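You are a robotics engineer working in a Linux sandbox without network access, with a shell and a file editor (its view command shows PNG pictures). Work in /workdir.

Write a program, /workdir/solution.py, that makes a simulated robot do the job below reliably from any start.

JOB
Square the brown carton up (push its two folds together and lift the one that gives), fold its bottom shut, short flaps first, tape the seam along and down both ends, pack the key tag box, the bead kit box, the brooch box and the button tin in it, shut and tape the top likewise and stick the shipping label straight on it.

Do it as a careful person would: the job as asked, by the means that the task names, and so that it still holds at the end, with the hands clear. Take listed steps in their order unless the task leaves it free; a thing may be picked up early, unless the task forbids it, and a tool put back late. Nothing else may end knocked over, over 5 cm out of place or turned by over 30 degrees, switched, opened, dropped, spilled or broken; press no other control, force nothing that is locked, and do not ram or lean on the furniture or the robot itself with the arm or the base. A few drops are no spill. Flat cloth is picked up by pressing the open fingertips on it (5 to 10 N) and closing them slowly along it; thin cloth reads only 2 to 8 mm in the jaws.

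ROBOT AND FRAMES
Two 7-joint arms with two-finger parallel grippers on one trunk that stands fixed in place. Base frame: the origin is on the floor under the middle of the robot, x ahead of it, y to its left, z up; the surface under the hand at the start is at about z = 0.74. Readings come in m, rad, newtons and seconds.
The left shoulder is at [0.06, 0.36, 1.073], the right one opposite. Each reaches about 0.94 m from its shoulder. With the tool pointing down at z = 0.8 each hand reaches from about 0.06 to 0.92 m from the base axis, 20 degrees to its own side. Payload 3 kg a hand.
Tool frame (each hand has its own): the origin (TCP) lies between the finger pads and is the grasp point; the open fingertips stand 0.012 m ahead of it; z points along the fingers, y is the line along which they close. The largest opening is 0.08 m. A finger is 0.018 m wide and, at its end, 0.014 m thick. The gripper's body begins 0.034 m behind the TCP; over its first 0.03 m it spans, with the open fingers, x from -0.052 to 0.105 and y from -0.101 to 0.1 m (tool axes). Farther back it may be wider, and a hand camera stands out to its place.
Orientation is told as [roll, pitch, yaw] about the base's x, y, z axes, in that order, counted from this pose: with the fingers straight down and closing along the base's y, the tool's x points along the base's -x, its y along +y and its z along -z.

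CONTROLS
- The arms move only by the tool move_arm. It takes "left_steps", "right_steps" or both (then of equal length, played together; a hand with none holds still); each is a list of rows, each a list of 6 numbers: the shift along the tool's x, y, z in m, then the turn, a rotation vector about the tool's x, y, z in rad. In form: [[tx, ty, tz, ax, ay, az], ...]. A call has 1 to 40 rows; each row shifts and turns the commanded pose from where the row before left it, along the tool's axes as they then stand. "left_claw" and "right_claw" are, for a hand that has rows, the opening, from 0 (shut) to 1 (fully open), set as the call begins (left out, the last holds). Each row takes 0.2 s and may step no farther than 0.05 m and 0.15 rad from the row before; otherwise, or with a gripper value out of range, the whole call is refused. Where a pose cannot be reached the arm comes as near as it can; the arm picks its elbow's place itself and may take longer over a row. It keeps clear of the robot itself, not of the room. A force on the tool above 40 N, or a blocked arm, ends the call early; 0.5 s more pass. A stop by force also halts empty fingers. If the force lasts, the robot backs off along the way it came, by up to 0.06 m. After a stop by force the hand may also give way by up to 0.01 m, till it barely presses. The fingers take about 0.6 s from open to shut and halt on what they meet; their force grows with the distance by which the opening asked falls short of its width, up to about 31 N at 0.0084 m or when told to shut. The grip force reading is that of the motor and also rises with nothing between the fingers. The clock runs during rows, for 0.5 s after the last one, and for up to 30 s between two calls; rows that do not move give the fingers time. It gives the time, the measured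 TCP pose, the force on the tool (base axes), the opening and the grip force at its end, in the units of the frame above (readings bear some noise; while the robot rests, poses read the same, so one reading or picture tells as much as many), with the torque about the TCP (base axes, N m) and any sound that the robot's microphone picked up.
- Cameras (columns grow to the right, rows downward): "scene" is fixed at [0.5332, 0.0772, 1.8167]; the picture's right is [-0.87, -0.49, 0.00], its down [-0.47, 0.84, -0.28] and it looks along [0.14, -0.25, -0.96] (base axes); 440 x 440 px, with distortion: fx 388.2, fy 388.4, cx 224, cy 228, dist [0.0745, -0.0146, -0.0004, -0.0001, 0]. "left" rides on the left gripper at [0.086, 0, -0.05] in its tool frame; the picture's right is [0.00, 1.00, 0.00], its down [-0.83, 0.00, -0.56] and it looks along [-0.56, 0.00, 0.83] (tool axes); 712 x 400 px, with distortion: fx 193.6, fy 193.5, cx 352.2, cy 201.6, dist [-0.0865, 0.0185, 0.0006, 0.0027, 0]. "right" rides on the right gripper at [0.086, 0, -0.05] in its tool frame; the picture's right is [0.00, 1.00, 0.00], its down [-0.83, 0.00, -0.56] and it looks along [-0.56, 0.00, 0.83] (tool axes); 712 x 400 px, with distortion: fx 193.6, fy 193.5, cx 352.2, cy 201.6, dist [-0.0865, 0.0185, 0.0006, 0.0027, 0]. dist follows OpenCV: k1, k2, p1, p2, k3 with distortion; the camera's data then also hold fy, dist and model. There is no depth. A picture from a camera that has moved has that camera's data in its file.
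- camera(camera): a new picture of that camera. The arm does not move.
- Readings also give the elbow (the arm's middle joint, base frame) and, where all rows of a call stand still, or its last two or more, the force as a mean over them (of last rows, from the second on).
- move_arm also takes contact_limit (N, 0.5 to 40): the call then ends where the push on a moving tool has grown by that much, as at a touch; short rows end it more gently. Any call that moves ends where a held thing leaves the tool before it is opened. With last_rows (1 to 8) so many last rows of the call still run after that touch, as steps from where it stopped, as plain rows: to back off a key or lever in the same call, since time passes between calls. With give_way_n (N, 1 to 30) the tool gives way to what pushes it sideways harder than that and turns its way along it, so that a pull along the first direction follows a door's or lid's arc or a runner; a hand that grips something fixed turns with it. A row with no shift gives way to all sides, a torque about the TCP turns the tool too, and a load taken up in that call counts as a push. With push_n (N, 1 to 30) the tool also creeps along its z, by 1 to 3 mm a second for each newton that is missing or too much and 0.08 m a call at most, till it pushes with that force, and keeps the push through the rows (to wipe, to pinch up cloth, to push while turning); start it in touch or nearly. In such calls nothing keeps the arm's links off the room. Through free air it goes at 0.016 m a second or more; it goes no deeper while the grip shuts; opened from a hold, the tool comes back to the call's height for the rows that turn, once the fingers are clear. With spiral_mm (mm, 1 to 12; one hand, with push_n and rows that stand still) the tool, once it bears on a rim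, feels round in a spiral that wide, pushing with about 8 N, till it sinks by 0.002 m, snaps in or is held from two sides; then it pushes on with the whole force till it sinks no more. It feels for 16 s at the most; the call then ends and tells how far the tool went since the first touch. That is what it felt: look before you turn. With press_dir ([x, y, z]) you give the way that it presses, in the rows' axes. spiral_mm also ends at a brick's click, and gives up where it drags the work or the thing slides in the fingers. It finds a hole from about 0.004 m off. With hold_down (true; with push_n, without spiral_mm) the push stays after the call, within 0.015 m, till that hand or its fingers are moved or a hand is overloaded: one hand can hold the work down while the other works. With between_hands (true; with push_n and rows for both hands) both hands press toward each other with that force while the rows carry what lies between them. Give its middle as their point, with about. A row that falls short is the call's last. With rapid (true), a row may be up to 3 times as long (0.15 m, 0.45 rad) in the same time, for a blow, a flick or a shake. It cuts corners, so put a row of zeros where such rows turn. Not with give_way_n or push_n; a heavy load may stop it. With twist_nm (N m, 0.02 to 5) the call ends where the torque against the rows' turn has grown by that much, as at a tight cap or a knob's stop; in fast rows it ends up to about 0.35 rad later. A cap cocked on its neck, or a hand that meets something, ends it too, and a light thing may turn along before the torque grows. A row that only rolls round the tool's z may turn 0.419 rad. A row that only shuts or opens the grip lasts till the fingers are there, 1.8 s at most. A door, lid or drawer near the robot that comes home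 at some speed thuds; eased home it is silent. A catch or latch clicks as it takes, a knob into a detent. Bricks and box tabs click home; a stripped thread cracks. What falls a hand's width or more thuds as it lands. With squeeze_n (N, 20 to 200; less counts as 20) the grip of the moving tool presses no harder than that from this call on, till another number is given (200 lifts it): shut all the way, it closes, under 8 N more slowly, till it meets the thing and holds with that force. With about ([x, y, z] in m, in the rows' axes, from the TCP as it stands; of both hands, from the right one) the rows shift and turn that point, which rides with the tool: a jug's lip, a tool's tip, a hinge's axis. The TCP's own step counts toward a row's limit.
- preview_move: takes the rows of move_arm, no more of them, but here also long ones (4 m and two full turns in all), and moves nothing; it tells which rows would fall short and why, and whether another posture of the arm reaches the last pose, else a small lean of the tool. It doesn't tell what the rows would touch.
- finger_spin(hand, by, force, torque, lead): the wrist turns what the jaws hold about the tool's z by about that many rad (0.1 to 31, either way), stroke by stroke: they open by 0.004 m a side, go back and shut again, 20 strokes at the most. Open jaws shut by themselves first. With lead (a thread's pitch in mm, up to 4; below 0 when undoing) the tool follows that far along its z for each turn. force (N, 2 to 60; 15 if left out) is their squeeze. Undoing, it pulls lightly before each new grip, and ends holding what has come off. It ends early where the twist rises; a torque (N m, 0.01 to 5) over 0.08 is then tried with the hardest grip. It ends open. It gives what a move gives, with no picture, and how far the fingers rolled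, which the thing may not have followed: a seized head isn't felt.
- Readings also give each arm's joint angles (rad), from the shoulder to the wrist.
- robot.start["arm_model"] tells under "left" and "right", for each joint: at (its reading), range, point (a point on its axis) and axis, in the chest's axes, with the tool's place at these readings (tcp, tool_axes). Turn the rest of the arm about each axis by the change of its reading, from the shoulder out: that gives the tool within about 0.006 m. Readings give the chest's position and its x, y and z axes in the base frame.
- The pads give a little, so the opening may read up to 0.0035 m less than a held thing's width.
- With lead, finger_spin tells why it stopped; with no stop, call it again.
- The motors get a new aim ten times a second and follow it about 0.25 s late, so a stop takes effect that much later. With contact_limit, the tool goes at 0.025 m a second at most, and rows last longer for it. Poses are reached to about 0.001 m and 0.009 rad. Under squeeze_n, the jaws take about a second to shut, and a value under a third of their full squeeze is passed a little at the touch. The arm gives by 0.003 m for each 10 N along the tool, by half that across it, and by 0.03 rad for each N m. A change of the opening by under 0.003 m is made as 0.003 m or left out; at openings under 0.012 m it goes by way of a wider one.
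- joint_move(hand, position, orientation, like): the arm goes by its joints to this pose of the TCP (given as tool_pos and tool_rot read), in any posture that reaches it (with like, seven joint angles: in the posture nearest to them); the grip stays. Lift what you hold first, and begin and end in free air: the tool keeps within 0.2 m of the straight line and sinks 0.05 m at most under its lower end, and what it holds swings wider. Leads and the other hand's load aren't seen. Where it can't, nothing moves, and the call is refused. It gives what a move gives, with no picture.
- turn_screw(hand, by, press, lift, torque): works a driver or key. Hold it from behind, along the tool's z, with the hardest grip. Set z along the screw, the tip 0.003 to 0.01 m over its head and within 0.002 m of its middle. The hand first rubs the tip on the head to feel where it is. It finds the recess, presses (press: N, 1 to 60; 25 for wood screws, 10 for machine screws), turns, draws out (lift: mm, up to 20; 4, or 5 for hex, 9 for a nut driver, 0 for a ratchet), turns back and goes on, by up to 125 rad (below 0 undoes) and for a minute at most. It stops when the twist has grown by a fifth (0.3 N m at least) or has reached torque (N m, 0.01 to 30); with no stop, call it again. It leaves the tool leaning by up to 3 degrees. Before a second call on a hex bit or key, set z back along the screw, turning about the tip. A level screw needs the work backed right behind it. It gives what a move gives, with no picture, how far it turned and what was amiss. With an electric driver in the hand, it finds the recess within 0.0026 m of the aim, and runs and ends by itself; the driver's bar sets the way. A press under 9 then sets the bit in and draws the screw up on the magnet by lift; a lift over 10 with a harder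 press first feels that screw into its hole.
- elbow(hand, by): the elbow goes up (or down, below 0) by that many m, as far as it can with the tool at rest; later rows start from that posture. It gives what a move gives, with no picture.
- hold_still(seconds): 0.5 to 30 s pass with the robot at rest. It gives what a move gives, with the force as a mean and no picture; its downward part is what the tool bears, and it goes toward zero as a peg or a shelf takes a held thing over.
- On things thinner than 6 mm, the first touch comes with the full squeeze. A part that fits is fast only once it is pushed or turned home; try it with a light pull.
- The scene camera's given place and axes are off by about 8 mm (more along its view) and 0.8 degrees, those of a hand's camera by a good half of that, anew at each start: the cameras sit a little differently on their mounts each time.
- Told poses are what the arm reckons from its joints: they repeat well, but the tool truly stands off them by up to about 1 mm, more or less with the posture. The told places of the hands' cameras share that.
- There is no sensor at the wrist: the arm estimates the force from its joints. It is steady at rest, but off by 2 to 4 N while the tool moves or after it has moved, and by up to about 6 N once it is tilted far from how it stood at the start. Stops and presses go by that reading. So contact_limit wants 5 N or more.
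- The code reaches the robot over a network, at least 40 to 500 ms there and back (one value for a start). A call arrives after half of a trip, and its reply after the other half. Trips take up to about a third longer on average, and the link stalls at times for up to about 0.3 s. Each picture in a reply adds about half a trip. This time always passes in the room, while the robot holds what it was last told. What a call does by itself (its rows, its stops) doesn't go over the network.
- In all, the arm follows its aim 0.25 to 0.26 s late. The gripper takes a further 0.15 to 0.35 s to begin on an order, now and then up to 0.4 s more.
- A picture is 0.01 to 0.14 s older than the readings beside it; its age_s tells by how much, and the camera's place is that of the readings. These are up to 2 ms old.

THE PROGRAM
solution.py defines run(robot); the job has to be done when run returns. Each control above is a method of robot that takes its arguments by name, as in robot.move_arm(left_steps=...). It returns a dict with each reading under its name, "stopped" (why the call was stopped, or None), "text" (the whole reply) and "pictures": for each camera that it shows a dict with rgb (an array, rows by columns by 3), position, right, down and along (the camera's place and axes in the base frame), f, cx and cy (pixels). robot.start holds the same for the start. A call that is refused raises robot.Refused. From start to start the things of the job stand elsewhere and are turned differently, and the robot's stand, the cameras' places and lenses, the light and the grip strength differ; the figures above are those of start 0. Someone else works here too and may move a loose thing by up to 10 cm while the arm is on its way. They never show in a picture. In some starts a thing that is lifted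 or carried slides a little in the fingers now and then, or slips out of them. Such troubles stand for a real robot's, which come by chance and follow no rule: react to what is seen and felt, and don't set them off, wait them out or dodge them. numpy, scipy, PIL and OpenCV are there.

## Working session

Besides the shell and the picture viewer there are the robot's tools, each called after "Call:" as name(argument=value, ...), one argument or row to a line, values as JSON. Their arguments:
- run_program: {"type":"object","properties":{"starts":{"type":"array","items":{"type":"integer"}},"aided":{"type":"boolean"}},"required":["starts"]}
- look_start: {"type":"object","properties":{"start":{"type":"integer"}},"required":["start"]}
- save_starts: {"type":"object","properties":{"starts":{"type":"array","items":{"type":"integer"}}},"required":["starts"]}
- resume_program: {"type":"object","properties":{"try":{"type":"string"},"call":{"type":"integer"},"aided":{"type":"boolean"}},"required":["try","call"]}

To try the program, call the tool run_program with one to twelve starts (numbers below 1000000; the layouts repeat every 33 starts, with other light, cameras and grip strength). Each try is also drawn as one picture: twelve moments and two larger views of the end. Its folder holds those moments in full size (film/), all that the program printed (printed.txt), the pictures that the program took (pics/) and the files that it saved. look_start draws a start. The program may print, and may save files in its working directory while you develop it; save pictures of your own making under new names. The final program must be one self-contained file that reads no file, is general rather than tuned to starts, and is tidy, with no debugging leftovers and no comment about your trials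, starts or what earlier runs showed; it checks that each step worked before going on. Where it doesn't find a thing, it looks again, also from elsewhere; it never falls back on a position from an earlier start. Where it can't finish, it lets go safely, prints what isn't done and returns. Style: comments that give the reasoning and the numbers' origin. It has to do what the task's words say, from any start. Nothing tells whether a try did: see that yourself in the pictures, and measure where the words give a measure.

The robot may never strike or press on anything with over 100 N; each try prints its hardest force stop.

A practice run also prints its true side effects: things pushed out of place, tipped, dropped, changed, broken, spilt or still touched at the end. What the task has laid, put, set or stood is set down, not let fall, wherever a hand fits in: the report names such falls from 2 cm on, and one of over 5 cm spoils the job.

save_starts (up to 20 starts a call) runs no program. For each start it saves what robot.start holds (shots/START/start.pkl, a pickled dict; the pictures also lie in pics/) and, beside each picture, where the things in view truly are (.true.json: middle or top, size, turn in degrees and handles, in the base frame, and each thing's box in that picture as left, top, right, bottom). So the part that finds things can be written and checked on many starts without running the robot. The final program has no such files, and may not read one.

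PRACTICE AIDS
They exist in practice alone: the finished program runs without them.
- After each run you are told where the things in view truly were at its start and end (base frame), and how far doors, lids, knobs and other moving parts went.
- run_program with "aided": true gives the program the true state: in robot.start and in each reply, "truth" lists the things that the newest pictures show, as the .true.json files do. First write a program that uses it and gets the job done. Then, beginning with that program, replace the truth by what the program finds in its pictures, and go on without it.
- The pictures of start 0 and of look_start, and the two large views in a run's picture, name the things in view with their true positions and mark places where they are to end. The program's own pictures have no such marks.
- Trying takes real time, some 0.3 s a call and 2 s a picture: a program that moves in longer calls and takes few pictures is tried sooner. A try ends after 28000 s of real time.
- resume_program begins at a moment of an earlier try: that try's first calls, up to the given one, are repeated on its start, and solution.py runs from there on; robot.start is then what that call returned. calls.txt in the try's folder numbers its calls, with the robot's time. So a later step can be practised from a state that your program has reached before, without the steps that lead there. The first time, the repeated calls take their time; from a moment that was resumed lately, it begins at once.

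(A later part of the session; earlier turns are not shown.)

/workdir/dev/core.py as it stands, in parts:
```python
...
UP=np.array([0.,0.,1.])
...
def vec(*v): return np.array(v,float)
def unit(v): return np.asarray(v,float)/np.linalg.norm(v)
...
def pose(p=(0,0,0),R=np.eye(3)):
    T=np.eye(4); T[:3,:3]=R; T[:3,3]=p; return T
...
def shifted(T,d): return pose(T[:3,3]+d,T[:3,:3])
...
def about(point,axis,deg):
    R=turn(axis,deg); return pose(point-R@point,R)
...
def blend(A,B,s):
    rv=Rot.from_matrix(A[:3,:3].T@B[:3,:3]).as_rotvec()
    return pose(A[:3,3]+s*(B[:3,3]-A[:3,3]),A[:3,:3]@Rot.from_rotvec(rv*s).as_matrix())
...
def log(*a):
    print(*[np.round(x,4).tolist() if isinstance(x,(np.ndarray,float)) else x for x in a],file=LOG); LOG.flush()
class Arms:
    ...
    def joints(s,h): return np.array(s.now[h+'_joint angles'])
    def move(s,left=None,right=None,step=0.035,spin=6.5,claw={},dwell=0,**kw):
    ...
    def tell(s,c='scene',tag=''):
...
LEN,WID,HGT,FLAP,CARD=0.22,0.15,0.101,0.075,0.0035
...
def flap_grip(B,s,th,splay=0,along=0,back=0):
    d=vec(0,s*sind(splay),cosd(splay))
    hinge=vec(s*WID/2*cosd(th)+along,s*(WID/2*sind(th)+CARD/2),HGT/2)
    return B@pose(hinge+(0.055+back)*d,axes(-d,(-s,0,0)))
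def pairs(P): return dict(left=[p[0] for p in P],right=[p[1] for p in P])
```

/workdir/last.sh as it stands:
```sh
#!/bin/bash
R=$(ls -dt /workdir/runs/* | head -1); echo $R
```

Call:
run_program(
  starts=[4],
  aided=true,
)

```text
start 4: the program ran to its end; ended at 39 s after 30 calls; force stops 1, the hardest at 40 N; side effects: order carton back is still touched; order carton left is still touched; picture: runs/017_start4/film.png
truly, at the start (base frame, m): brown carton middle [0.578, -0.154, 0.742], turned -99.0 degrees; key tag box middle [0.502, 0.026, 0.754], turned -16.0 degrees; brown carton inside top [0.533, -0.147, 0.818], turned -99.0 degrees; bead kit box middle [0.46, 0.125, 0.757], turned -90.0 degrees; brooch box middle [0.652, 0.025, 0.756], turned 80.0 degrees; button tin middle [0.568, 0.123, 0.754], turned 123.0 degrees; shipping label middle [0.746, 0.017, 0.815], turned -105.0 degrees; brown carton back wall middle [0.554, -0.302, 0.751], turned to 178.0 degrees (shut 90.0, open 0.0); brown carton back top flap middle [0.642, -0.316, 0.751], turned to 0.0 degrees (shut 90.0, open 0.0); brown carton back bottom flap middle [0.467, -0.288, 0.751], turned to 0.0 degrees (shut 90.0, open 0.0); brown carton front top flap middle [0.665, -0.168, 0.742], turned to 0.0 degrees (shut 90.0, open 0.0); brown carton left wall middle [0.583, -0.119, 0.748], turned to 2.0 degrees (shut 90.0, open 0.0); brown carton front bottom flap middle [0.49, -0.14, 0.742], turned to 0.0 degrees (shut 90.0, open 0.0); brown carton left top flap middle [0.667, -0.132, 0.748], turned to 0.0 degrees (shut 90.0, open 0.0); label feeder middle [0.771, 0.01, 0.777], turned -105.0 degrees; red tape gun middle [0.596, -0.574, 0.769], turned 10.0 degrees
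truly, at the end (base frame, m): brown carton middle [0.581, -0.15, 0.746], turned -99.0 degrees; key tag box middle [0.502, 0.026, 0.754], turned -16.0 degrees; brown carton inside top [0.537, -0.146, 0.822], turned -99.0 degrees; bead kit box middle [0.46, 0.125, 0.757], turned -90.0 degrees; brooch box middle [0.652, 0.025, 0.756], turned 80.0 degrees; button tin middle [0.568, 0.123, 0.754], turned 123.0 degrees; shipping label middle [0.746, 0.017, 0.815], turned -105.0 degrees; brown carton left wall middle [0.586, -0.116, 0.753], turned to 2.0 degrees (shut 90.0, open 0.0); brown carton back wall middle [0.558, -0.299, 0.749], turned to 178.0 degrees (shut 90.0, open 0.0); brown carton left top flap middle [0.67, -0.129, 0.753], turned to 0.0 degrees (shut 90.0, open 0.0); brown carton left bottom flap middle [0.502, -0.103, 0.753], turned to 0.0 degrees (shut 90.0, open 0.0); brown carton back bottom flap middle [0.47, -0.285, 0.749], turned to 0.0 degrees (shut 90.0, open 0.0); brown carton back top flap middle [0.646, -0.312, 0.749], turned to 0.0 degrees (shut 90.0, open 0.0); brown carton front top flap middle [0.669, -0.164, 0.746], turned to 0.0 degrees (shut 90.0, open 0.0); brown carton front bottom flap middle [0.493, -0.137, 0.746], turned to 0.1 degrees (shut 90.0, open 0.0); label feeder middle [0.771, 0.01, 0.777], turned -105.0 degrees
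truly, parts that move: brown carton back wall turns from 90 (shut) to 0 (open) degrees: 178 at the start, 178 to 178 on the way, 178 at the end; brown carton back top flap turns from 90 (shut) to 0 (open) degrees: 0 at the start, 0 to 0 on the way, 0 at the end; brown carton back bottom flap turns from 90 (shut) to 0 (open) degrees: 0 at the start, 0 to 0 on the way, 0 at the end; brown carton front top flap turns from 90 (shut) to 0 (open) degrees: 0 at the start, 0 to 0 on the way, 0 at the end; brown carton left wall turns from 90 (shut) to 0 (open) degrees: 2 at the start, 2 to 2.1 on the way, 2 at the end; brown carton front bottom flap turns from 90 (shut) to 0 (open) degrees: 0 at the start, 0 to 0.1 on the way, 0.1 at the end; brown carton left top flap turns from 90 (shut) to 0 (open) degrees: 0 at the start, 0 to 0 on the way, 0 at the end; brown carton left bottom flap turns from 90 (shut) to 0 (open) degrees: 0 at the start, 0 to 0 on the way, 0 at the end
```

```bash
cd /workdir; R=$(./last.sh); cat $R/log.txt | sed 's/ T \[.*//' | cut -c1-130
```

```text
#1 t4 L [0.5913, -0.072, 0.7966] err [0.3, -0.2, -0.5] 0.3 F [-1.2, 0.4, 1.5]
#1 t4 R [0.5455, -0.3604, 0.8016] err [0.2, 0.0, -0.4] 0.2 F [0.0, 0.4, -0.1]
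#2 t5 L [0.5913, -0.0722, 0.7627] err [0.3, -0.4, 1.6] 0.1 F [-2.0, -1.4, 5.0]
#2 t5 R [0.5454, -0.3607, 0.7677] err [0.1, -0.3, -0.3] 0.2 F [-0.7, 0.1, -0.4]
#3 t6 R [0.546, -0.361, 0.7634] err [0.7, -0.6, 7.4] 0.3 F [-7.0, -0.6, 18.5]
#4 t8 R [0.5537, -0.3608, 0.7633] err [-1.5, 1.2, 7.3] 0.8 F [-11.2, 1.1, 17.4]
#5 t9 R [0.5638, -0.3615, 0.7632] err [-1.3, 2.1, 7.2] 1.0 F [-11.5, 3.7, 18.5]
#6 t10 R [0.5608, -0.3618, 0.7635] err [5.6, 0.2, 7.5] 0.4 F [7.0, 0.0, 13.4]
#7 t12 R [0.5507, -0.3606, 0.7638] err [5.4, -0.2, 7.8] 0.4 F [6.9, -1.5, 14.1]
  TRUTH#8  babo=0 bato=0 bawa=178 brown carton [0.58, -0.154, 0.743] yaw -98.0 tilt 1 frbo=0 frto=0 lebo=0 leto=0 lewa=2
#9 t14 R [0.5644, -0.3622, 0.7631] err [-0.7, 1.4, 7.1] 0.9 F [-9.2, 1.9, 17.5]
  TRUTH#10  babo=0 bato=0 bawa=178 brown carton [0.583, -0.154, 0.743] yaw -95.0 tilt 1 frbo=0 frto=0 lebo=0 leto=0 lewa=2
#11 t16 R [0.551, -0.3607, 0.7637] err [5.7, -0.3, 7.7] 0.5 F [7.2, -0.6, 14.8]
  TRUTH#12  babo=0 bato=0 bawa=178 brown carton [0.58, -0.155, 0.743] yaw -98.0 tilt 1 frbo=0 frto=0 lebo=0 leto=0 lewa=2
#13 t18 L [0.5924, -0.0724, 0.762] err [1.4, -0.6, 18.9] 0.3 F [-10.3, 3.1, 37.5]
tilt 0
#14 t19 R [0.55, -0.3601, 0.7651] err [4.7, 0.3, -6.9] 0.3 F [-1.8, -0.8, 2.3]
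   >> stopped in row 1 (left hand): the force on the tool passed its limit at 40 N (the readings are from after the stop); the com
#15 t20 R [0.5492, -0.3604, 0.7641] err [3.9, 0.0, 6.1] 0.4 F [4.7, 3.2, 11.4]
#16 t21 R [0.5483, -0.356, 0.7644] err [1.4, -5.5, 6.4] 0.3 F [-2.7, -12.2, 14.6]
#17 t22 R [0.5502, -0.3468, 0.7643] err [1.8, -6.1, 6.3] 0.3 F [-3.2, -13.5, 15.4]
#18 t24 R [0.5516, -0.3368, 0.7643] err [1.6, -6.0, 6.3] 0.4 F [-3.0, -15.8, 15.4]
#19 t25 R [0.5515, -0.3382, 0.7639] err [3.1, 2.5, 5.9] 0.5 F [0.4, 4.5, 13.5]
#20 t26 R [0.5493, -0.3455, 0.764] err [2.4, 5.0, 6.0] 0.6 F [1.6, 12.9, 13.1]
#21 t28 R [0.548, -0.3559, 0.7637] err [2.7, 4.5, 5.7] 0.6 F [0.0, 12.6, 14.8]
tilt 22
#22 t29 R [0.5444, -0.3642, 0.7676] err [-0.3, 0.0, -0.2] 0.4 F [-0.6, 0.3, 1.0]
#23 t31 R [0.5448, -0.3647, 0.7632] err [0.1, -0.5, 9.4] 0.2 F [-6.8, 2.7, 26.1]
#24 t32 R [0.5462, -0.363, 0.764] err [-0.1, -8.7, 10.2] 0.6 F [-9.2, -13.9, 24.7]
#25 t34 R [0.5499, -0.3558, 0.7643] err [2.1, -11.3, 10.5] 1.0 F [-5.1, -20.0, 24.6]
#26 t35 R [0.5517, -0.3463, 0.7646] err [2.3, -11.7, 10.8] 0.9 F [-5.0, -19.5, 24.2]
#27 t36 R [0.5517, -0.3464, 0.7643] err [3.9, -1.9, 10.5] 0.3 F [0.8, -1.1, 25.2]
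#28 t38 R [0.55, -0.3495, 0.7639] err [3.7, 4.8, 10.1] 0.4 F [5.2, 13.9, 25.8]
#29 t39 R [0.5482, -0.3561, 0.7638] err [3.5, 8.1, 10.0] 1.1 F [3.4, 21.6, 27.6]
  TRUTH#30  babo=0 bato=0 bawa=178 brown carton [0.581, -0.15, 0.746] yaw -99.0 tilt 2 frbo=0 frto=0 lebo=0 leto=0 lewa=2
```

```bash
cd /workdir; cat >> dev/core.py <<'EOF'
def true_box(b):
    """upright box frame (x along long walls, away from the robot) and shear angle, from the truth"""
    T=b.truth; f=np.array(T['brown carton']['centre']); k=np.array(T['back wall']['centre'])
    u=np.array(T['back wall']['pivot'])-k; u[2]=0; u=unit(u)*np.sign(u[0])
    v=np.cross(UP,u); d=f-k
    if d@v<0: d=-d
    c=(f+k)/2
    return pose(c,np.column_stack([u,v,UP])),np.degrees(np.arctan2(d@v-CARD,d@u))
EOF
cat > dev/e11.py <<'EOF'
def run(robot):
    b=Arms(robot)
    b.move(left=shifted(b.aim['left'],vec(0,0.05,0.15)),right=shifted(b.aim['right'],vec(0,-0.05,0.15)))
    b.tell()
    B,th=true_box(b); log(B[:3,3],B[:3,0],th)
    def both(B,th,splay=0,back=0,lift=0): return shifted(flap_grip(B,1,th,splay,back=back),UP*lift),shifted(flap_grip(B,-1,th,splay,back=back),UP*lift)
    def oblique(B,th,s,lean,back):
        G=flap_grip(B,s,th,0); return about(G[:3,3],B[:3,0],-s*lean)@G@pose((0,0,-back))
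    b.move(left=oblique(B,th,1,25,0.10),right=oblique(B,th,-1,25,0.10),claw={'left':0.06,'right':0.06})
    log(b.joints('left'),b.joints('right'))
    b.move(left=oblique(B,th,1,25,0.0),right=oblique(B,th,-1,25,0.0),step=0.015)
    b.move(**pairs([both(B,th,25)]),step=0.005,claw={'left':0,'right':0},dwell=2); b.tell()
    B2=pose((0.62,-0.17,B[2,3]+0.003),np.eye(3))
    b.move(**pairs([both(blend(B,B2,k/3),th+(90-th)*k/3,30) for k in (1,2,3)]),step=0.01); b.tell()
    for top in (140,150,160):
        b.move(**pairs([both(B2,a,30) for a in range(100,top+1,10)]),step=0.015); b.tell()
        b.move(**pairs([both(B2,a,30) for a in range(top-10,89,-10)]),step=0.015)
        B3=shifted(B2,-UP*0.003)
        b.move(**pairs([both(B3,90,30)]),step=0.003)
        b.move(left=oblique(B3,90,1,25,0.0),right=oblique(B3,90,-1,25,0.0),claw={'left':0.06,'right':0.06},step=0.005,dwell=5); b.tell('scene','free %d'%top)
        if top<160:
            B,th=true_box(b)
            b.move(left=oblique(B,th,1,25,0.0),right=oblique(B,th,-1,25,0.0),step=0.015)
            b.move(**pairs([both(B,th,25)]),step=0.005,claw={'left':0,'right':0},dwell=2)
            b.move(**pairs([both(blend(B,B2,k/3),th+(90-th)*k/3,30) for k in (1,2,3)]),step=0.01)
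    b.move(left=oblique(B3,90,1,25,0.1),right=oblique(B3,90,-1,25,0.1)); b.tell()
EOF
cat dev/core.py dev/e11.py > solution.py
```

```text
(no output)
```

Call:
resume_program(
  try="016_start4",
  call=77,
  aided=true,
)

```text
start 4: the program ran to its end; ended at 150 s after 34 calls; force stops 0; side effects: order carton back bottom is still touched; order carton front bottom is still touched; picture: runs/018_start4/film.png
truly, at the start (base frame, m): brown carton middle [0.578, -0.154, 0.742], turned -99.0 degrees; key tag box middle [0.502, 0.026, 0.754], turned -16.0 degrees; brown carton inside top [0.533, -0.147, 0.818], turned -99.0 degrees; bead kit box middle [0.46, 0.125, 0.757], turned -90.0 degrees; brooch box middle [0.652, 0.025, 0.756], turned 80.0 degrees; button tin middle [0.568, 0.123, 0.754], turned 123.0 degrees; shipping label middle [0.746, 0.017, 0.815], turned -105.0 degrees; brown carton back wall middle [0.554, -0.302, 0.751], turned to 178.0 degrees (shut 90.0, open 0.0); brown carton back top flap middle [0.642, -0.316, 0.751], turned to 0.0 degrees (shut 90.0, open 0.0); brown carton back bottom flap middle [0.467, -0.288, 0.751], turned to 0.0 degrees (shut 90.0, open 0.0); brown carton front top flap middle [0.665, -0.168, 0.742], turned to 0.0 degrees (shut 90.0, open 0.0); brown carton left wall middle [0.583, -0.119, 0.748], turned to 2.0 degrees (shut 90.0, open 0.0); brown carton front bottom flap middle [0.49, -0.14, 0.742], turned to 0.0 degrees (shut 90.0, open 0.0); brown carton left top flap middle [0.667, -0.132, 0.748], turned to 0.0 degrees (shut 90.0, open 0.0); label feeder middle [0.771, 0.01, 0.777], turned -105.0 degrees; red tape gun middle [0.596, -0.574, 0.769], turned 10.0 degrees
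truly, at the end (base frame, m): brown carton middle [0.688, -0.084, 0.879], turned -174.0 degrees; key tag box middle [0.502, 0.026, 0.754], turned -16.0 degrees; brown carton inside top [0.701, -0.167, 0.91], turned -174.0 degrees; bead kit box middle [0.46, 0.125, 0.757], turned -90.0 degrees; brown carton back bottom flap middle [0.597, -0.207, 0.965], turned to 2.8 degrees (shut 90.0, open 0.0); brown carton front bottom flap middle [0.701, -0.1, 0.966], turned to 2.9 degrees (shut 90.0, open 0.0); brown carton right bottom flap middle [0.538, -0.162, 0.977], turned to -1.4 degrees (shut 90.0, open 0.0); brown carton back wall middle [0.583, -0.195, 0.878], turned to 139.6 degrees (shut 90.0, open 0.0); brown carton right wall middle [0.526, -0.15, 0.894], turned to 40.4 degrees (shut 90.0, open 0.0); brown carton left bottom flap middle [0.759, -0.143, 0.946], turned to -1.2 degrees (shut 90.0, open 0.0); brown carton left wall middle [0.745, -0.13, 0.864], turned to 40.4 degrees (shut 90.0, open 0.0); brown carton back top flap middle [0.57, -0.182, 0.791], turned to 0.2 degrees (shut 90.0, open 0.0); brown carton front top flap middle [0.675, -0.072, 0.792], turned to 0.9 degrees (shut 90.0, open 0.0); brown carton right top flap middle [0.514, -0.138, 0.811], turned to 1.3 degrees (shut 90.0, open 0.0); brown carton left top flap middle [0.732, -0.117, 0.781], turned to 1.0 degrees (shut 90.0, open 0.0); label feeder middle [0.771, 0.01, 0.777], turned -105.0 degrees
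truly, parts that move: brown carton back wall turns from 90 (shut) to 0 (open) degrees: 178 at the start, 90.2 to 178 on the way, 139.6 at the end; brown carton back top flap turns from 90 (shut) to 0 (open) degrees: 0 at the start, 0 to 0.2 on the way, 0.2 at the end; brown carton back bottom flap turns from 90 (shut) to 0 (open) degrees: 0 at the start, 0 to 4.7 on the way, 2.8 at the end; brown carton front top flap turns from 90 (shut) to 0 (open) degrees: 0 at the start, 0 to 1.4 on the way, 0.9 at the end; brown carton left wall turns from 90 (shut) to 0 (open) degrees: 2 at the start, 2 to 89.8 on the way, 40.4 at the end; brown carton front bottom flap turns from 90 (shut) to 0 (open) degrees: 0 at the start, 0 to 3.8 on the way, 2.9 at the end; brown carton left top flap turns from 90 (shut) to 0 (open) degrees: 0 at the start, 0 to 1.1 on the way, 1 at the end; brown carton left bottom flap turns from 90 (shut) to 0 (open) degrees: 0 at the start, -1.2 to 0 on the way, -1.2 at the end
```

```bash
cd /workdir; R=$(./last.sh); cat $R/log.txt | sed 's/ T \[[^]]*\]//' | cut -c1-150
```

```text
#1 t104 L [0.6404, -0.0502, 1.0846] err [-0.2, 0.5, -0.3] 0.2 F [-3.3, -0.8, 2.9] w 0.0799 0.1
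#1 t104 R [0.6401, -0.3295, 1.0853] err [0.3, -0.7, 0.1] 0.2 F [-1.2, 1.8, 1.3] w 0.0799 0.1
  TRUTH#2  babo=0 bato=0 bawa=118 brown carton [0.696, -0.125, 0.866] yaw 176.0 tilt 90 frbo=0 frto=1 lebo=0 lewa=62 ribo=1 riwa=62
[0.6565, -0.1905, 0.866] [0.9967, -0.0815, -0.0] 62.9898
   !! SHORT left [0.651, 0.66, -0.246, 1.22, 0.759, 1.234, 0.41]
#3 t110 L [0.6892, -0.0765, 1.0666] err [-10.3, 6.3, 4.5] 19.0 F [-2.0, -1.0, 0.6] w 0.0598 0.1
#3 t110 R [0.6209, -0.3037, 1.0678] err [7.4, -5.5, 5.7] 25.5 F [-1.0, 0.2, 0.2] w 0.0598 0.0
[0.651, 0.66, -0.246, 1.22, 0.759, 1.234, 0.41] [1.26, 1.11, -1.81, 2.068, 1.587, 1.89, 2.073]
   !! SHORT left [0.663, 0.675, -0.244, 1.222, 0.747, 1.206, 0.382]
#4 t110 L [0.6892, -0.0829, 1.0553] err [-6.8, 42.0, 83.8] 16.7 F [-1.9, -0.5, 0.9] w 0.0598 0.1
#4 t110 R [0.6202, -0.3036, 1.0674] err [3.2, -47.5, 95.9] 25.6 F [-1.8, 0.7, -0.7] w 0.0598 0.1
   !! SHORT left [0.667, 0.681, -0.243, 1.225, 0.744, 1.192, 0.368]
#5 t112 L [0.6903, -0.0842, 1.0503] err [-7.6, 17.6, 84.0] 15.8 F [-2.3, -0.6, 0.4] w 0.0 18.2
#5 t112 R [0.6202, -0.303, 1.0655] err [5.1, -23.8, 99.2] 25.2 F [-1.4, 0.9, -0.7] w 0.0 19.4
  TRUTH#6  babo=0 bato=0 bawa=118 brown carton [0.696, -0.125, 0.866] yaw 176.0 tilt 90 frbo=0 frto=1 lebo=0 lewa=62 ribo=1 riwa=62
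   !! SHORT left [0.672, 0.672, -0.239, 1.258, 0.744, 1.162, 0.335]
#7 t113 L [0.6879, -0.0839, 1.0427] err [67.9, -18.1, 75.6] 10.6 F [-2.9, -1.2, 1.5] w 0.0 18.2
#7 t113 R [0.6201, -0.3016, 1.0639] err [0.1, -27.3, 96.8] 21.0 F [-1.5, 0.8, -0.4] w 0.0 19.0
  TRUTH#8  babo=0 bato=0 bawa=118 brown carton [0.696, -0.125, 0.866] yaw 176.0 tilt 90 frbo=0 frto=1 lebo=0 lewa=62 ribo=1 riwa=62
   !! SHORT left [0.689, 0.63, -0.237, 1.349, 0.747, 1.105, 0.295]
#9 t114 L [0.6778, -0.0816, 1.0331] err [115.3, 10.9, 66.0] 9.5 F [-1.1, -1.1, 1.5] w 0.0 18.4
#9 t114 R [0.6203, -0.3003, 1.0618] err [-57.2, -52.8, 94.7] 21.0 F [-1.9, 1.5, 0.4] w 0.0 19.1
  TRUTH#10  babo=0 bato=0 bawa=118 brown carton [0.696, -0.125, 0.866] yaw 176.0 tilt 90 frbo=0 frto=1 lebo=0 lewa=62 ribo=1 riwa=62
   !! SHORT left [0.707, 0.599, -0.236, 1.419, 0.747, 1.061, 0.271]
#11 t115 L [0.6666, -0.0817, 1.0259] err [46.6, -15.9, 58.8] 8.6 F [-1.3, -0.7, 1.4] w 0.0 18.3
#11 t115 R [0.6201, -0.2994, 1.0581] err [0.1, -25.2, 91.0] 20.6 F [-0.9, 0.9, -0.3] w 0.0 18.9
   !! SHORT right [1.283, 1.073, -1.662, 2.086, 1.518, 1.77, 2.075]
#12 t122 L [0.6205, -0.0658, 0.9645] err [0.5, -0.0, 0.4] 0.2 F [0.2, -0.5, 1.5] w 0.0 18.2
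#12 t122 R [0.6133, -0.2838, 0.9986] err [-6.7, -9.6, 34.5] 17.6 F [-1.6, 0.9, -0.1] w 0.0 18.5
   !! SHORT left [0.768, 0.489, -0.202, 1.758, 0.792, 0.757, 0.052]
#13 t124 L [0.6197, -0.0686, 0.9645] err [-0.3, 24.7, -7.0] 4.4 F [-0.5, -0.5, 1.5] w 0.0598 0.0
#13 t124 R [0.6137, -0.2828, 0.9984] err [-6.3, -36.0, 26.9] 18.7 F [-1.4, -0.3, -0.5] w 0.0605 0.0
  TRUTH#14 free 140 babo=0 bato=0 bawa=118 brown carton [0.696, -0.125, 0.866] yaw 176.0 tilt 90 frbo=0 frto=1 lebo=0 leto=0 lewa=62 ribo=1 rito=1 riw
   !! SHORT left [0.764, 0.525, -0.206, 1.693, 0.77, 0.784, 0.072]
#15 t124 L [0.631, -0.0762, 0.9661] err [-65.0, 48.7, -5.4] 5.8 F [-1.6, -0.1, 0.7] w 0.0598 0.0
#15 t124 R [0.6137, -0.2826, 0.9984] err [-3.3, -26.5, 26.9] 22.4 F [-1.2, -0.5, -0.8] w 0.0605 0.0
   !! SHORT right [1.292, 1.196, -1.698, 2.093, 1.59, 1.85, 2.072]
#16 t128 L [0.6972, -0.1021, 0.9655] err [-0.7, -0.3, -0.8] 0.5 F [-0.2, -1.3, 1.0] w 0.0 19.7
#16 t128 R [0.6113, -0.2766, 0.9921] err [-3.8, 2.6, 25.8] 22.7 F [-0.7, 1.0, -0.1] w 0.0 19.6
   !! SHORT left [0.726, 0.761, -0.246, 1.297, 0.698, 0.991, 0.126]
#17 t129 L [0.6921, -0.0979, 0.966] err [72.1, -32.1, -1.1] 5.9 F [-0.2, -1.8, 0.8] w 0.0 20.1
#17 t129 R [0.6114, -0.2768, 0.9921] err [-8.6, -2.5, 25.0] 18.0 F [-0.6, 0.9, 0.2] w 0.0 19.3
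   !! SHORT left [0.737, 0.709, -0.241, 1.386, 0.71, 0.951, 0.112]
#18 t130 L [0.6791, -0.0935, 0.9659] err [124.1, 9.8, -1.2] 5.1 F [-0.1, -0.7, 1.5] w 0.0 19.7
#18 t130 R [0.6115, -0.2769, 0.992] err [-73.5, -40.1, 24.9] 18.0 F [-0.7, 0.7, -0.3] w 0.0 19.4
  TRUTH#19  babo=0 bato=0 bawa=118 brown carton [0.699, -0.126, 0.866] yaw 175.0 tilt 90 frbo=0 frto=1 lebo=0 leto=0 lewa=62 ribo=1 riwa=62
   !! SHORT left [0.757, 0.658, -0.237, 1.473, 0.721, 0.901, 0.103]
#20 t131 L [0.6651, -0.0932, 0.9658] err [45.1, -27.4, -1.3] 4.5 F [-0.4, -0.4, 1.5] w 0.0 19.5
#20 t131 R [0.6115, -0.2768, 0.9921] err [-8.5, -2.5, 25.0] 18.0 F [-1.3, 0.9, -0.5] w 0.0 19.3
   !! SHORT right [1.311, 1.227, -1.691, 2.084, 1.6, 1.862, 2.07]
#21 t135 L [0.6196, -0.0657, 0.9644] err [-0.4, 0.1, 0.3] 0.4 F [-1.2, -1.1, 0.5] w 0.0 19.5
#21 t135 R [0.6098, -0.261, 0.9838] err [-10.2, 13.2, 19.7] 19.3 F [-0.9, 0.1, -0.6] w 0.0 19.5
   !! SHORT left [0.778, 0.492, -0.215, 1.749, 0.791, 0.77, 0.063]
#22 t136 L [0.6203, -0.0698, 0.9655] err [0.3, 23.4, -6.0] 4.3 F [-1.1, 0.9, -0.6] w 0.0598 0.1
#22 t136 R [0.6101, -0.2609, 0.9839] err [-9.9, -14.1, 12.4] 20.0 F [-1.1, -0.9, -0.8] w 0.0598 0.0
  TRUTH#23 free 150 babo=4 bato=0 bawa=139 brown carton [0.699, -0.107, 0.872] yaw -174.0 tilt 89 frbo=3 frto=1 lebo=-0 leto=0 lewa=41 ribo=-1 rito=1 
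   !! SHORT left [0.777, 0.531, -0.222, 1.677, 0.764, 0.799, 0.105]
#24 t137 L [0.6333, -0.0771, 0.9693] err [-65.7, 29.9, -12.2] 5.9 F [-3.0, 1.0, 2.1] w 0.0598 0.1
#24 t137 R [0.61, -0.2606, 0.9839] err [12.0, -39.6, 2.4] 15.9 F [-1.5, -1.1, -1.2] w 0.0598 0.0
   !! SHORT right [1.34, 1.185, -1.674, 2.093, 1.559, 1.815, 2.072]
#25 t140 L [0.6965, -0.0836, 0.976] err [-0.4, 0.2, -0.3] 0.5 F [-1.5, 0.2, 0.6] w 0.0 19.6
#25 t140 R [0.6044, -0.254, 0.9809] err [4.3, -9.8, 4.6] 15.8 F [-0.4, 1.5, -1.0] w 0.0 17.8
   !! SHORT left [0.749, 0.667, -0.258, 1.454, 0.716, 0.86, 0.222]
#26 t141 L [0.6887, -0.0792, 0.9745] err [68.7, -13.4, 7.4] 5.9 F [-0.1, 0.2, -0.1] w 0.0 19.9
#26 t141 R [0.6045, -0.2541, 0.9808] err [-15.5, 20.2, 13.7] 19.7 F [-0.4, 1.5, -1.0] w 0.0 17.7
   !! SHORT left [0.045, 0.712, 0.644, 1.559, -0.014, 0.702, 0.586]
#27 t143 L [0.6747, -0.0764, 0.9733] err [125.2, 38.7, 6.2] 4.9 F [0.6, -0.1, 0.7] w 0.0 19.5
#27 t143 R [0.6044, -0.2538, 0.9809] err [-86.1, -28.9, 13.8] 19.8 F [-0.7, 1.9, -0.2] w 0.0 17.8
  TRUTH#28  babo=1 bato=0 bawa=123 brown carton [0.7, -0.107, 0.866] yaw 176.0 tilt 90 frbo=1 frto=1 lebo=-0 lewa=57 ribo=-1 rito=1 riwa=57
   !! SHORT left [0.04, 0.686, 0.653, 1.609, -0.005, 0.677, 0.585]
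#29 t144 L [0.6617, -0.0797, 0.9724] err [41.7, -13.9, 5.3] 4.5 F [0.3, -0.2, 1.5] w 0.0 20.2
#29 t144 R [0.6045, -0.2539, 0.9809] err [-15.5, 20.3, 13.8] 19.7 F [-0.4, 1.7, -0.1] w 0.0 17.5
   !! SHORT right [1.319, 1.269, -1.696, 2.089, 1.614, 1.892, 2.068]
#30 t148 L [0.62, -0.066, 0.9646] err [0.0, -0.2, 0.5] 0.4 F [-1.2, -1.2, 1.1] w 0.0 19.7
#30 t148 R [0.6048, -0.2567, 0.9762] err [-15.2, 17.6, 12.1] 19.5 F [-0.8, -0.4, 0.3] w 0.0 17.3
   !! SHORT left [-0.065, 0.611, 0.747, 1.803, 0.068, 0.588, 0.483]
#31 t149 L [0.6204, -0.0699, 0.9652] err [0.4, 23.3, -6.3] 4.5 F [-1.4, 1.9, 0.1] w 0.0598 0.0
#31 t149 R [0.6047, -0.257, 0.9763] err [-15.3, -10.2, 4.8] 19.9 F [-1.3, -2.6, -0.4] w 0.0595 0.2
  TRUTH#32 free 160 babo=5 bato=0 bawa=142 brown carton [0.695, -0.101, 0.871] yaw -169.0 tilt 89 frbo=4 frto=1 lebo=-1 leto=1 lewa=38 ribo=-2 rito=1 
   !! SHORT left [-0.068, 0.56, 0.749, 1.791, 0.07, 0.651, 0.501]
#33 t150 L [0.6196, -0.066, 0.9901] err [-0.4, -15.0, -72.0] 3.1 F [-0.5, 0.9, 0.5] w 0.0605 0.1
#33 t150 R [0.605, -0.2563, 0.9763] err [-15.0, 32.7, -85.8] 19.9 F [-0.1, 0.2, -0.6] w 0.0598 0.1
  TRUTH#34  babo=3 bato=0 bawa=140 brown carton [0.688, -0.084, 0.879] yaw -174.0 tilt 99 frbo=3 frto=1 lebo=-1 leto=1 lewa=40 ribo=-1 rito=1 riwa=40
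```

```bash
cd /workdir && ls && ls dev runs 2>/dev/null | head -80 && cat dev/core.py
```

```text
dev
kt.py
last.sh
mont.py
pics
runs
shots
solution.py
start0
t1.py
t2.py
tab.py
tmp
v.py
dev:
cam.py
core.py
e1.py
e10.py
e11.py
e2.py
e3.py
e4.py
e5.py
e6.py
e7.py
e8.py
e9.py
kin.py
lib0.py

runs:
002_start1
004_start1
005_start1
006_start1
007_start4
008_start4
009_start4
010_start1
011_start1
012_start1
013_start4
014_start4
015_start4
016_start4
017_start4
018_start4
import numpy as np, cv2, pickle, json
from scipy.spatial.transform import Rotation as Rot
from PIL import Image
HANDS=('left','right')
R0=np.diag([-1.,1.,-1.])
UP=np.array([0.,0.,1.])
TABLE=0.74
def vec(*v): return np.array(v,float)
def unit(v): return np.asarray(v,float)/np.linalg.norm(v)
def turn(axis,deg): return Rot.from_rotvec(unit(axis)*np.radians(deg)).as_matrix()
def Rx(a): return turn((1,0,0),a)
def Ry(a): return turn((0,1,0),a)
def Rz(a): return turn((0,0,1),a)
def sind(a): return np.sin(np.radians(a))
def cosd(a): return np.cos(np.radians(a))
def pose(p=(0,0,0),R=np.eye(3)):
    T=np.eye(4); T[:3,:3]=R; T[:3,3]=p; return T
def inv(T): return pose(-T[:3,:3].T@T[:3,3],T[:3,:3].T)
def at(T,p): return np.asarray(p,float)@T[:3,:3].T+T[:3,3]
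def shifted(T,d): return pose(T[:3,3]+d,T[:3,:3])
def axes(z,x):
    z=unit(z); x=unit(np.asarray(x,float)-np.dot(x,z)*z); return np.column_stack([x,np.cross(z,x),z])
def tip_pose(point,R,tip): return pose(np.asarray(point)-R@np.asarray(tip,float),R)
def about(point,axis,deg):
    R=turn(axis,deg); return pose(point-R@point,R)
def angle_between(A,B): return np.degrees(Rot.from_matrix(A[:3,:3].T@B[:3,:3]).magnitude())
def blend(A,B,s):
    rv=Rot.from_matrix(A[:3,:3].T@B[:3,:3]).as_rotvec()
    return pose(A[:3,3]+s*(B[:3,3]-A[:3,3]),A[:3,:3]@Rot.from_rotvec(rv*s).as_matrix())
LOG=open('log.txt','w')
def log(*a):
    print(*[np.round(x,4).tolist() if isinstance(x,(np.ndarray,float)) else x for x in a],file=LOG); LOG.flush()
class Arms:
    def __init__(s,robot):
        s.robot=robot; s.now=robot.start; s.aim={h:s.measured(h) for h in HANDS}; s.calls=0; s.truth={}
        s.note(robot.start)
    def note(s,r):
        for t in r.get('truth') or []: s.truth[t['name'].replace('brown carton ','')]=t
    def measured(s,h):
        return pose(s.now[h+'_tool_pos'],Rot.from_euler('xyz',s.now[h+'_tool_rot']).as_matrix()@R0)
    def force(s,h): return np.array(s.now[h+'_contact_force'])
    def width(s,h): return s.now[h+'_width']
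    def joints(s,h): return np.array(s.now[h+'_joint angles'])
    def move(s,left=None,right=None,step=0.035,spin=6.5,claw={},dwell=0,**kw):
        paths={h:([p] if isinstance(p,np.ndarray) else list(p)) for h,p in zip(HANDS,(left,right)) if p is not None}
        dense={h:[s.aim[h]] for h in paths}
        for k in range(len(next(iter(paths.values())))):
            n=1
            for h in paths:
                A,B=dense[h][-1],paths[h][k]
                n=max(n,int(np.ceil(np.linalg.norm(A[:3,3]-B[:3,3])/step-1e-6)),int(np.ceil(angle_between(A,B)/spin-1e-6)))
            for h in paths:
                A=dense[h][-1]; dense[h]+=[blend(A,paths[h][k],(i+1)/n) for i in range(n)]
        for h in dense: dense[h]+=[dense[h][-1]]*dwell
        N=len(next(iter(dense.values())))-1
        for i in range(0,N,40):
            args=dict(kw)
            for h,d in dense.items():
                rows=[]
                for A,B in zip(d[i:i+40],d[i+1:i+41]):
                    D=inv(A)@B; rows.append([float(x) for x in (*D[:3,3],*Rot.from_matrix(D[:3,:3]).as_rotvec())])
                args[h+'_steps']=rows
                if h in claw and i==0: args[h+'_claw']=float(np.clip(claw[h]/0.08,0,1))
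            s.now=s.robot.move_arm(**args); s.calls+=1
            for h,d in dense.items():
                M=s.measured(h); E=d[min(i+40,N)]
                off=np.linalg.norm(M[:3,3]-E[:3,3])>0.006+np.linalg.norm(s.force(h))/1500 or angle_between(M,E)>3.5
                if off and not s.now['stopped']: s.now['stopped']='short'; log('   !! SHORT',h,s.joints(h))
                s.aim[h]=M if s.now['stopped'] else E
            if s.now['stopped']: break
        extra=[l for l in s.now['text'].split('\n') if not l.startswith(('time_s','left','right','chest','stops so far'))]
        for h in dense:
            M=s.measured(h)
            log('#%d t%.0f'%(s.calls,s.now['time_s']),h[0].upper(),M[:3,3],'err',np.round((M[:3,3]-dense[h][-1][:3,3])*1000,1),'%.1f'%angle_between(M,dense[h][-1]),'F',s.force(h),'T',s.now[h+'_torque'],'w',s.width(h),s.now[h+'_gripper_force'])
        if extra: log('   >>',' | '.join(extra)[:300])
        return s.now['stopped']
    def jump(s,h,T,like=None):
        kw={} if like is None else {'like':[float(x) for x in like]}
        s.now=s.robot.joint_move(hand=h,position=[float(x) for x in T[:3,3]],orientation=[float(x) for x in Rot.from_matrix(T[:3,:3]@R0).as_euler('xyz')],**kw); s.calls+=1
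        s.aim[h]=T; M=s.measured(h)
        log('#%d t%.0f jump'%(s.calls,s.now['time_s']),h,M[:3,3],'err',np.round((M[:3,3]-T[:3,3])*1000,1),'%.1f'%angle_between(M,T),s.joints(h),s.now['stopped'])
    def grip(s,h,w,**kw): return s.move(**{h:s.aim[h]},claw={h:w},**kw)
    def wait(s,t): s.now=s.robot.hold_still(seconds=t); s.calls+=1
    def look(s,c):
        r=s.robot.camera(camera=c); s.calls+=1; s.note(r); s.fresh=[t['name'].replace('brown carton ','') for t in r.get('truth') or []]
        return r['pictures'][c]
    def tell(s,c='scene',tag=''):
        s.look(c); T=s.truth
        out=[]
        for n in s.fresh:
            t=T[n]
            if 'now' in t: out.append('%s=%.0f'%(''.join(w[:2] for w in n.split()[:2]),t['now']))
        for n in ('brown carton','red tape gun'):
            if n in s.fresh: out.append('%s %s yaw %s tilt %s'%(n,T[n]['centre'],T[n]['yaw'],T[n]['tilt']))
        log('  TRUTH#%d'%s.calls,tag,' '.join(sorted(out)))
LEN,WID,HGT,FLAP,CARD=0.22,0.15,0.101,0.075,0.0035
def side_hand(B,s,along,tilt,gap,z=0.0,cam=1):
    # s=+1: hand on the box's +y wall
    zt=vec(0,-s*cosd(tilt),-sind(tilt)); xt=cam*vec(0,-s*sind(tilt),cosd(tilt))
    e=1 if tilt>0 else -1
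    return B@tip_pose(vec(along,s*(WID/2+CARD+gap),z+0.009*e),axes(zt,xt),(0.009*e*cam,0,0.012))
def flap_grip(B,s,th,splay=0,along=0,back=0):
    d=vec(0,s*sind(splay),cosd(splay))
    hinge=vec(s*WID/2*cosd(th)+along,s*(WID/2*sind(th)+CARD/2),HGT/2)
    return B@pose(hinge+(0.055+back)*d,axes(-d,(-s,0,0)))
def pairs(P): return dict(left=[p[0] for p in P],right=[p[1] for p in P])
def true_box(b):
    """upright box frame (x along long walls, away from the robot) and shear angle, from the truth"""
    T=b.truth; f=np.array(T['brown carton']['centre']); k=np.array(T['back wall']['centre'])
    u=np.array(T['back wall']['pivot'])-k; u[2]=0; u=unit(u)*np.sign(u[0])
    v=np.cross(UP,u); d=f-k
    if d@v<0: d=-d
    c=(f+k)/2
    return pose(c,np.column_stack([u,v,UP])),np.degrees(np.arctan2(d@v-CARD,d@u))
```

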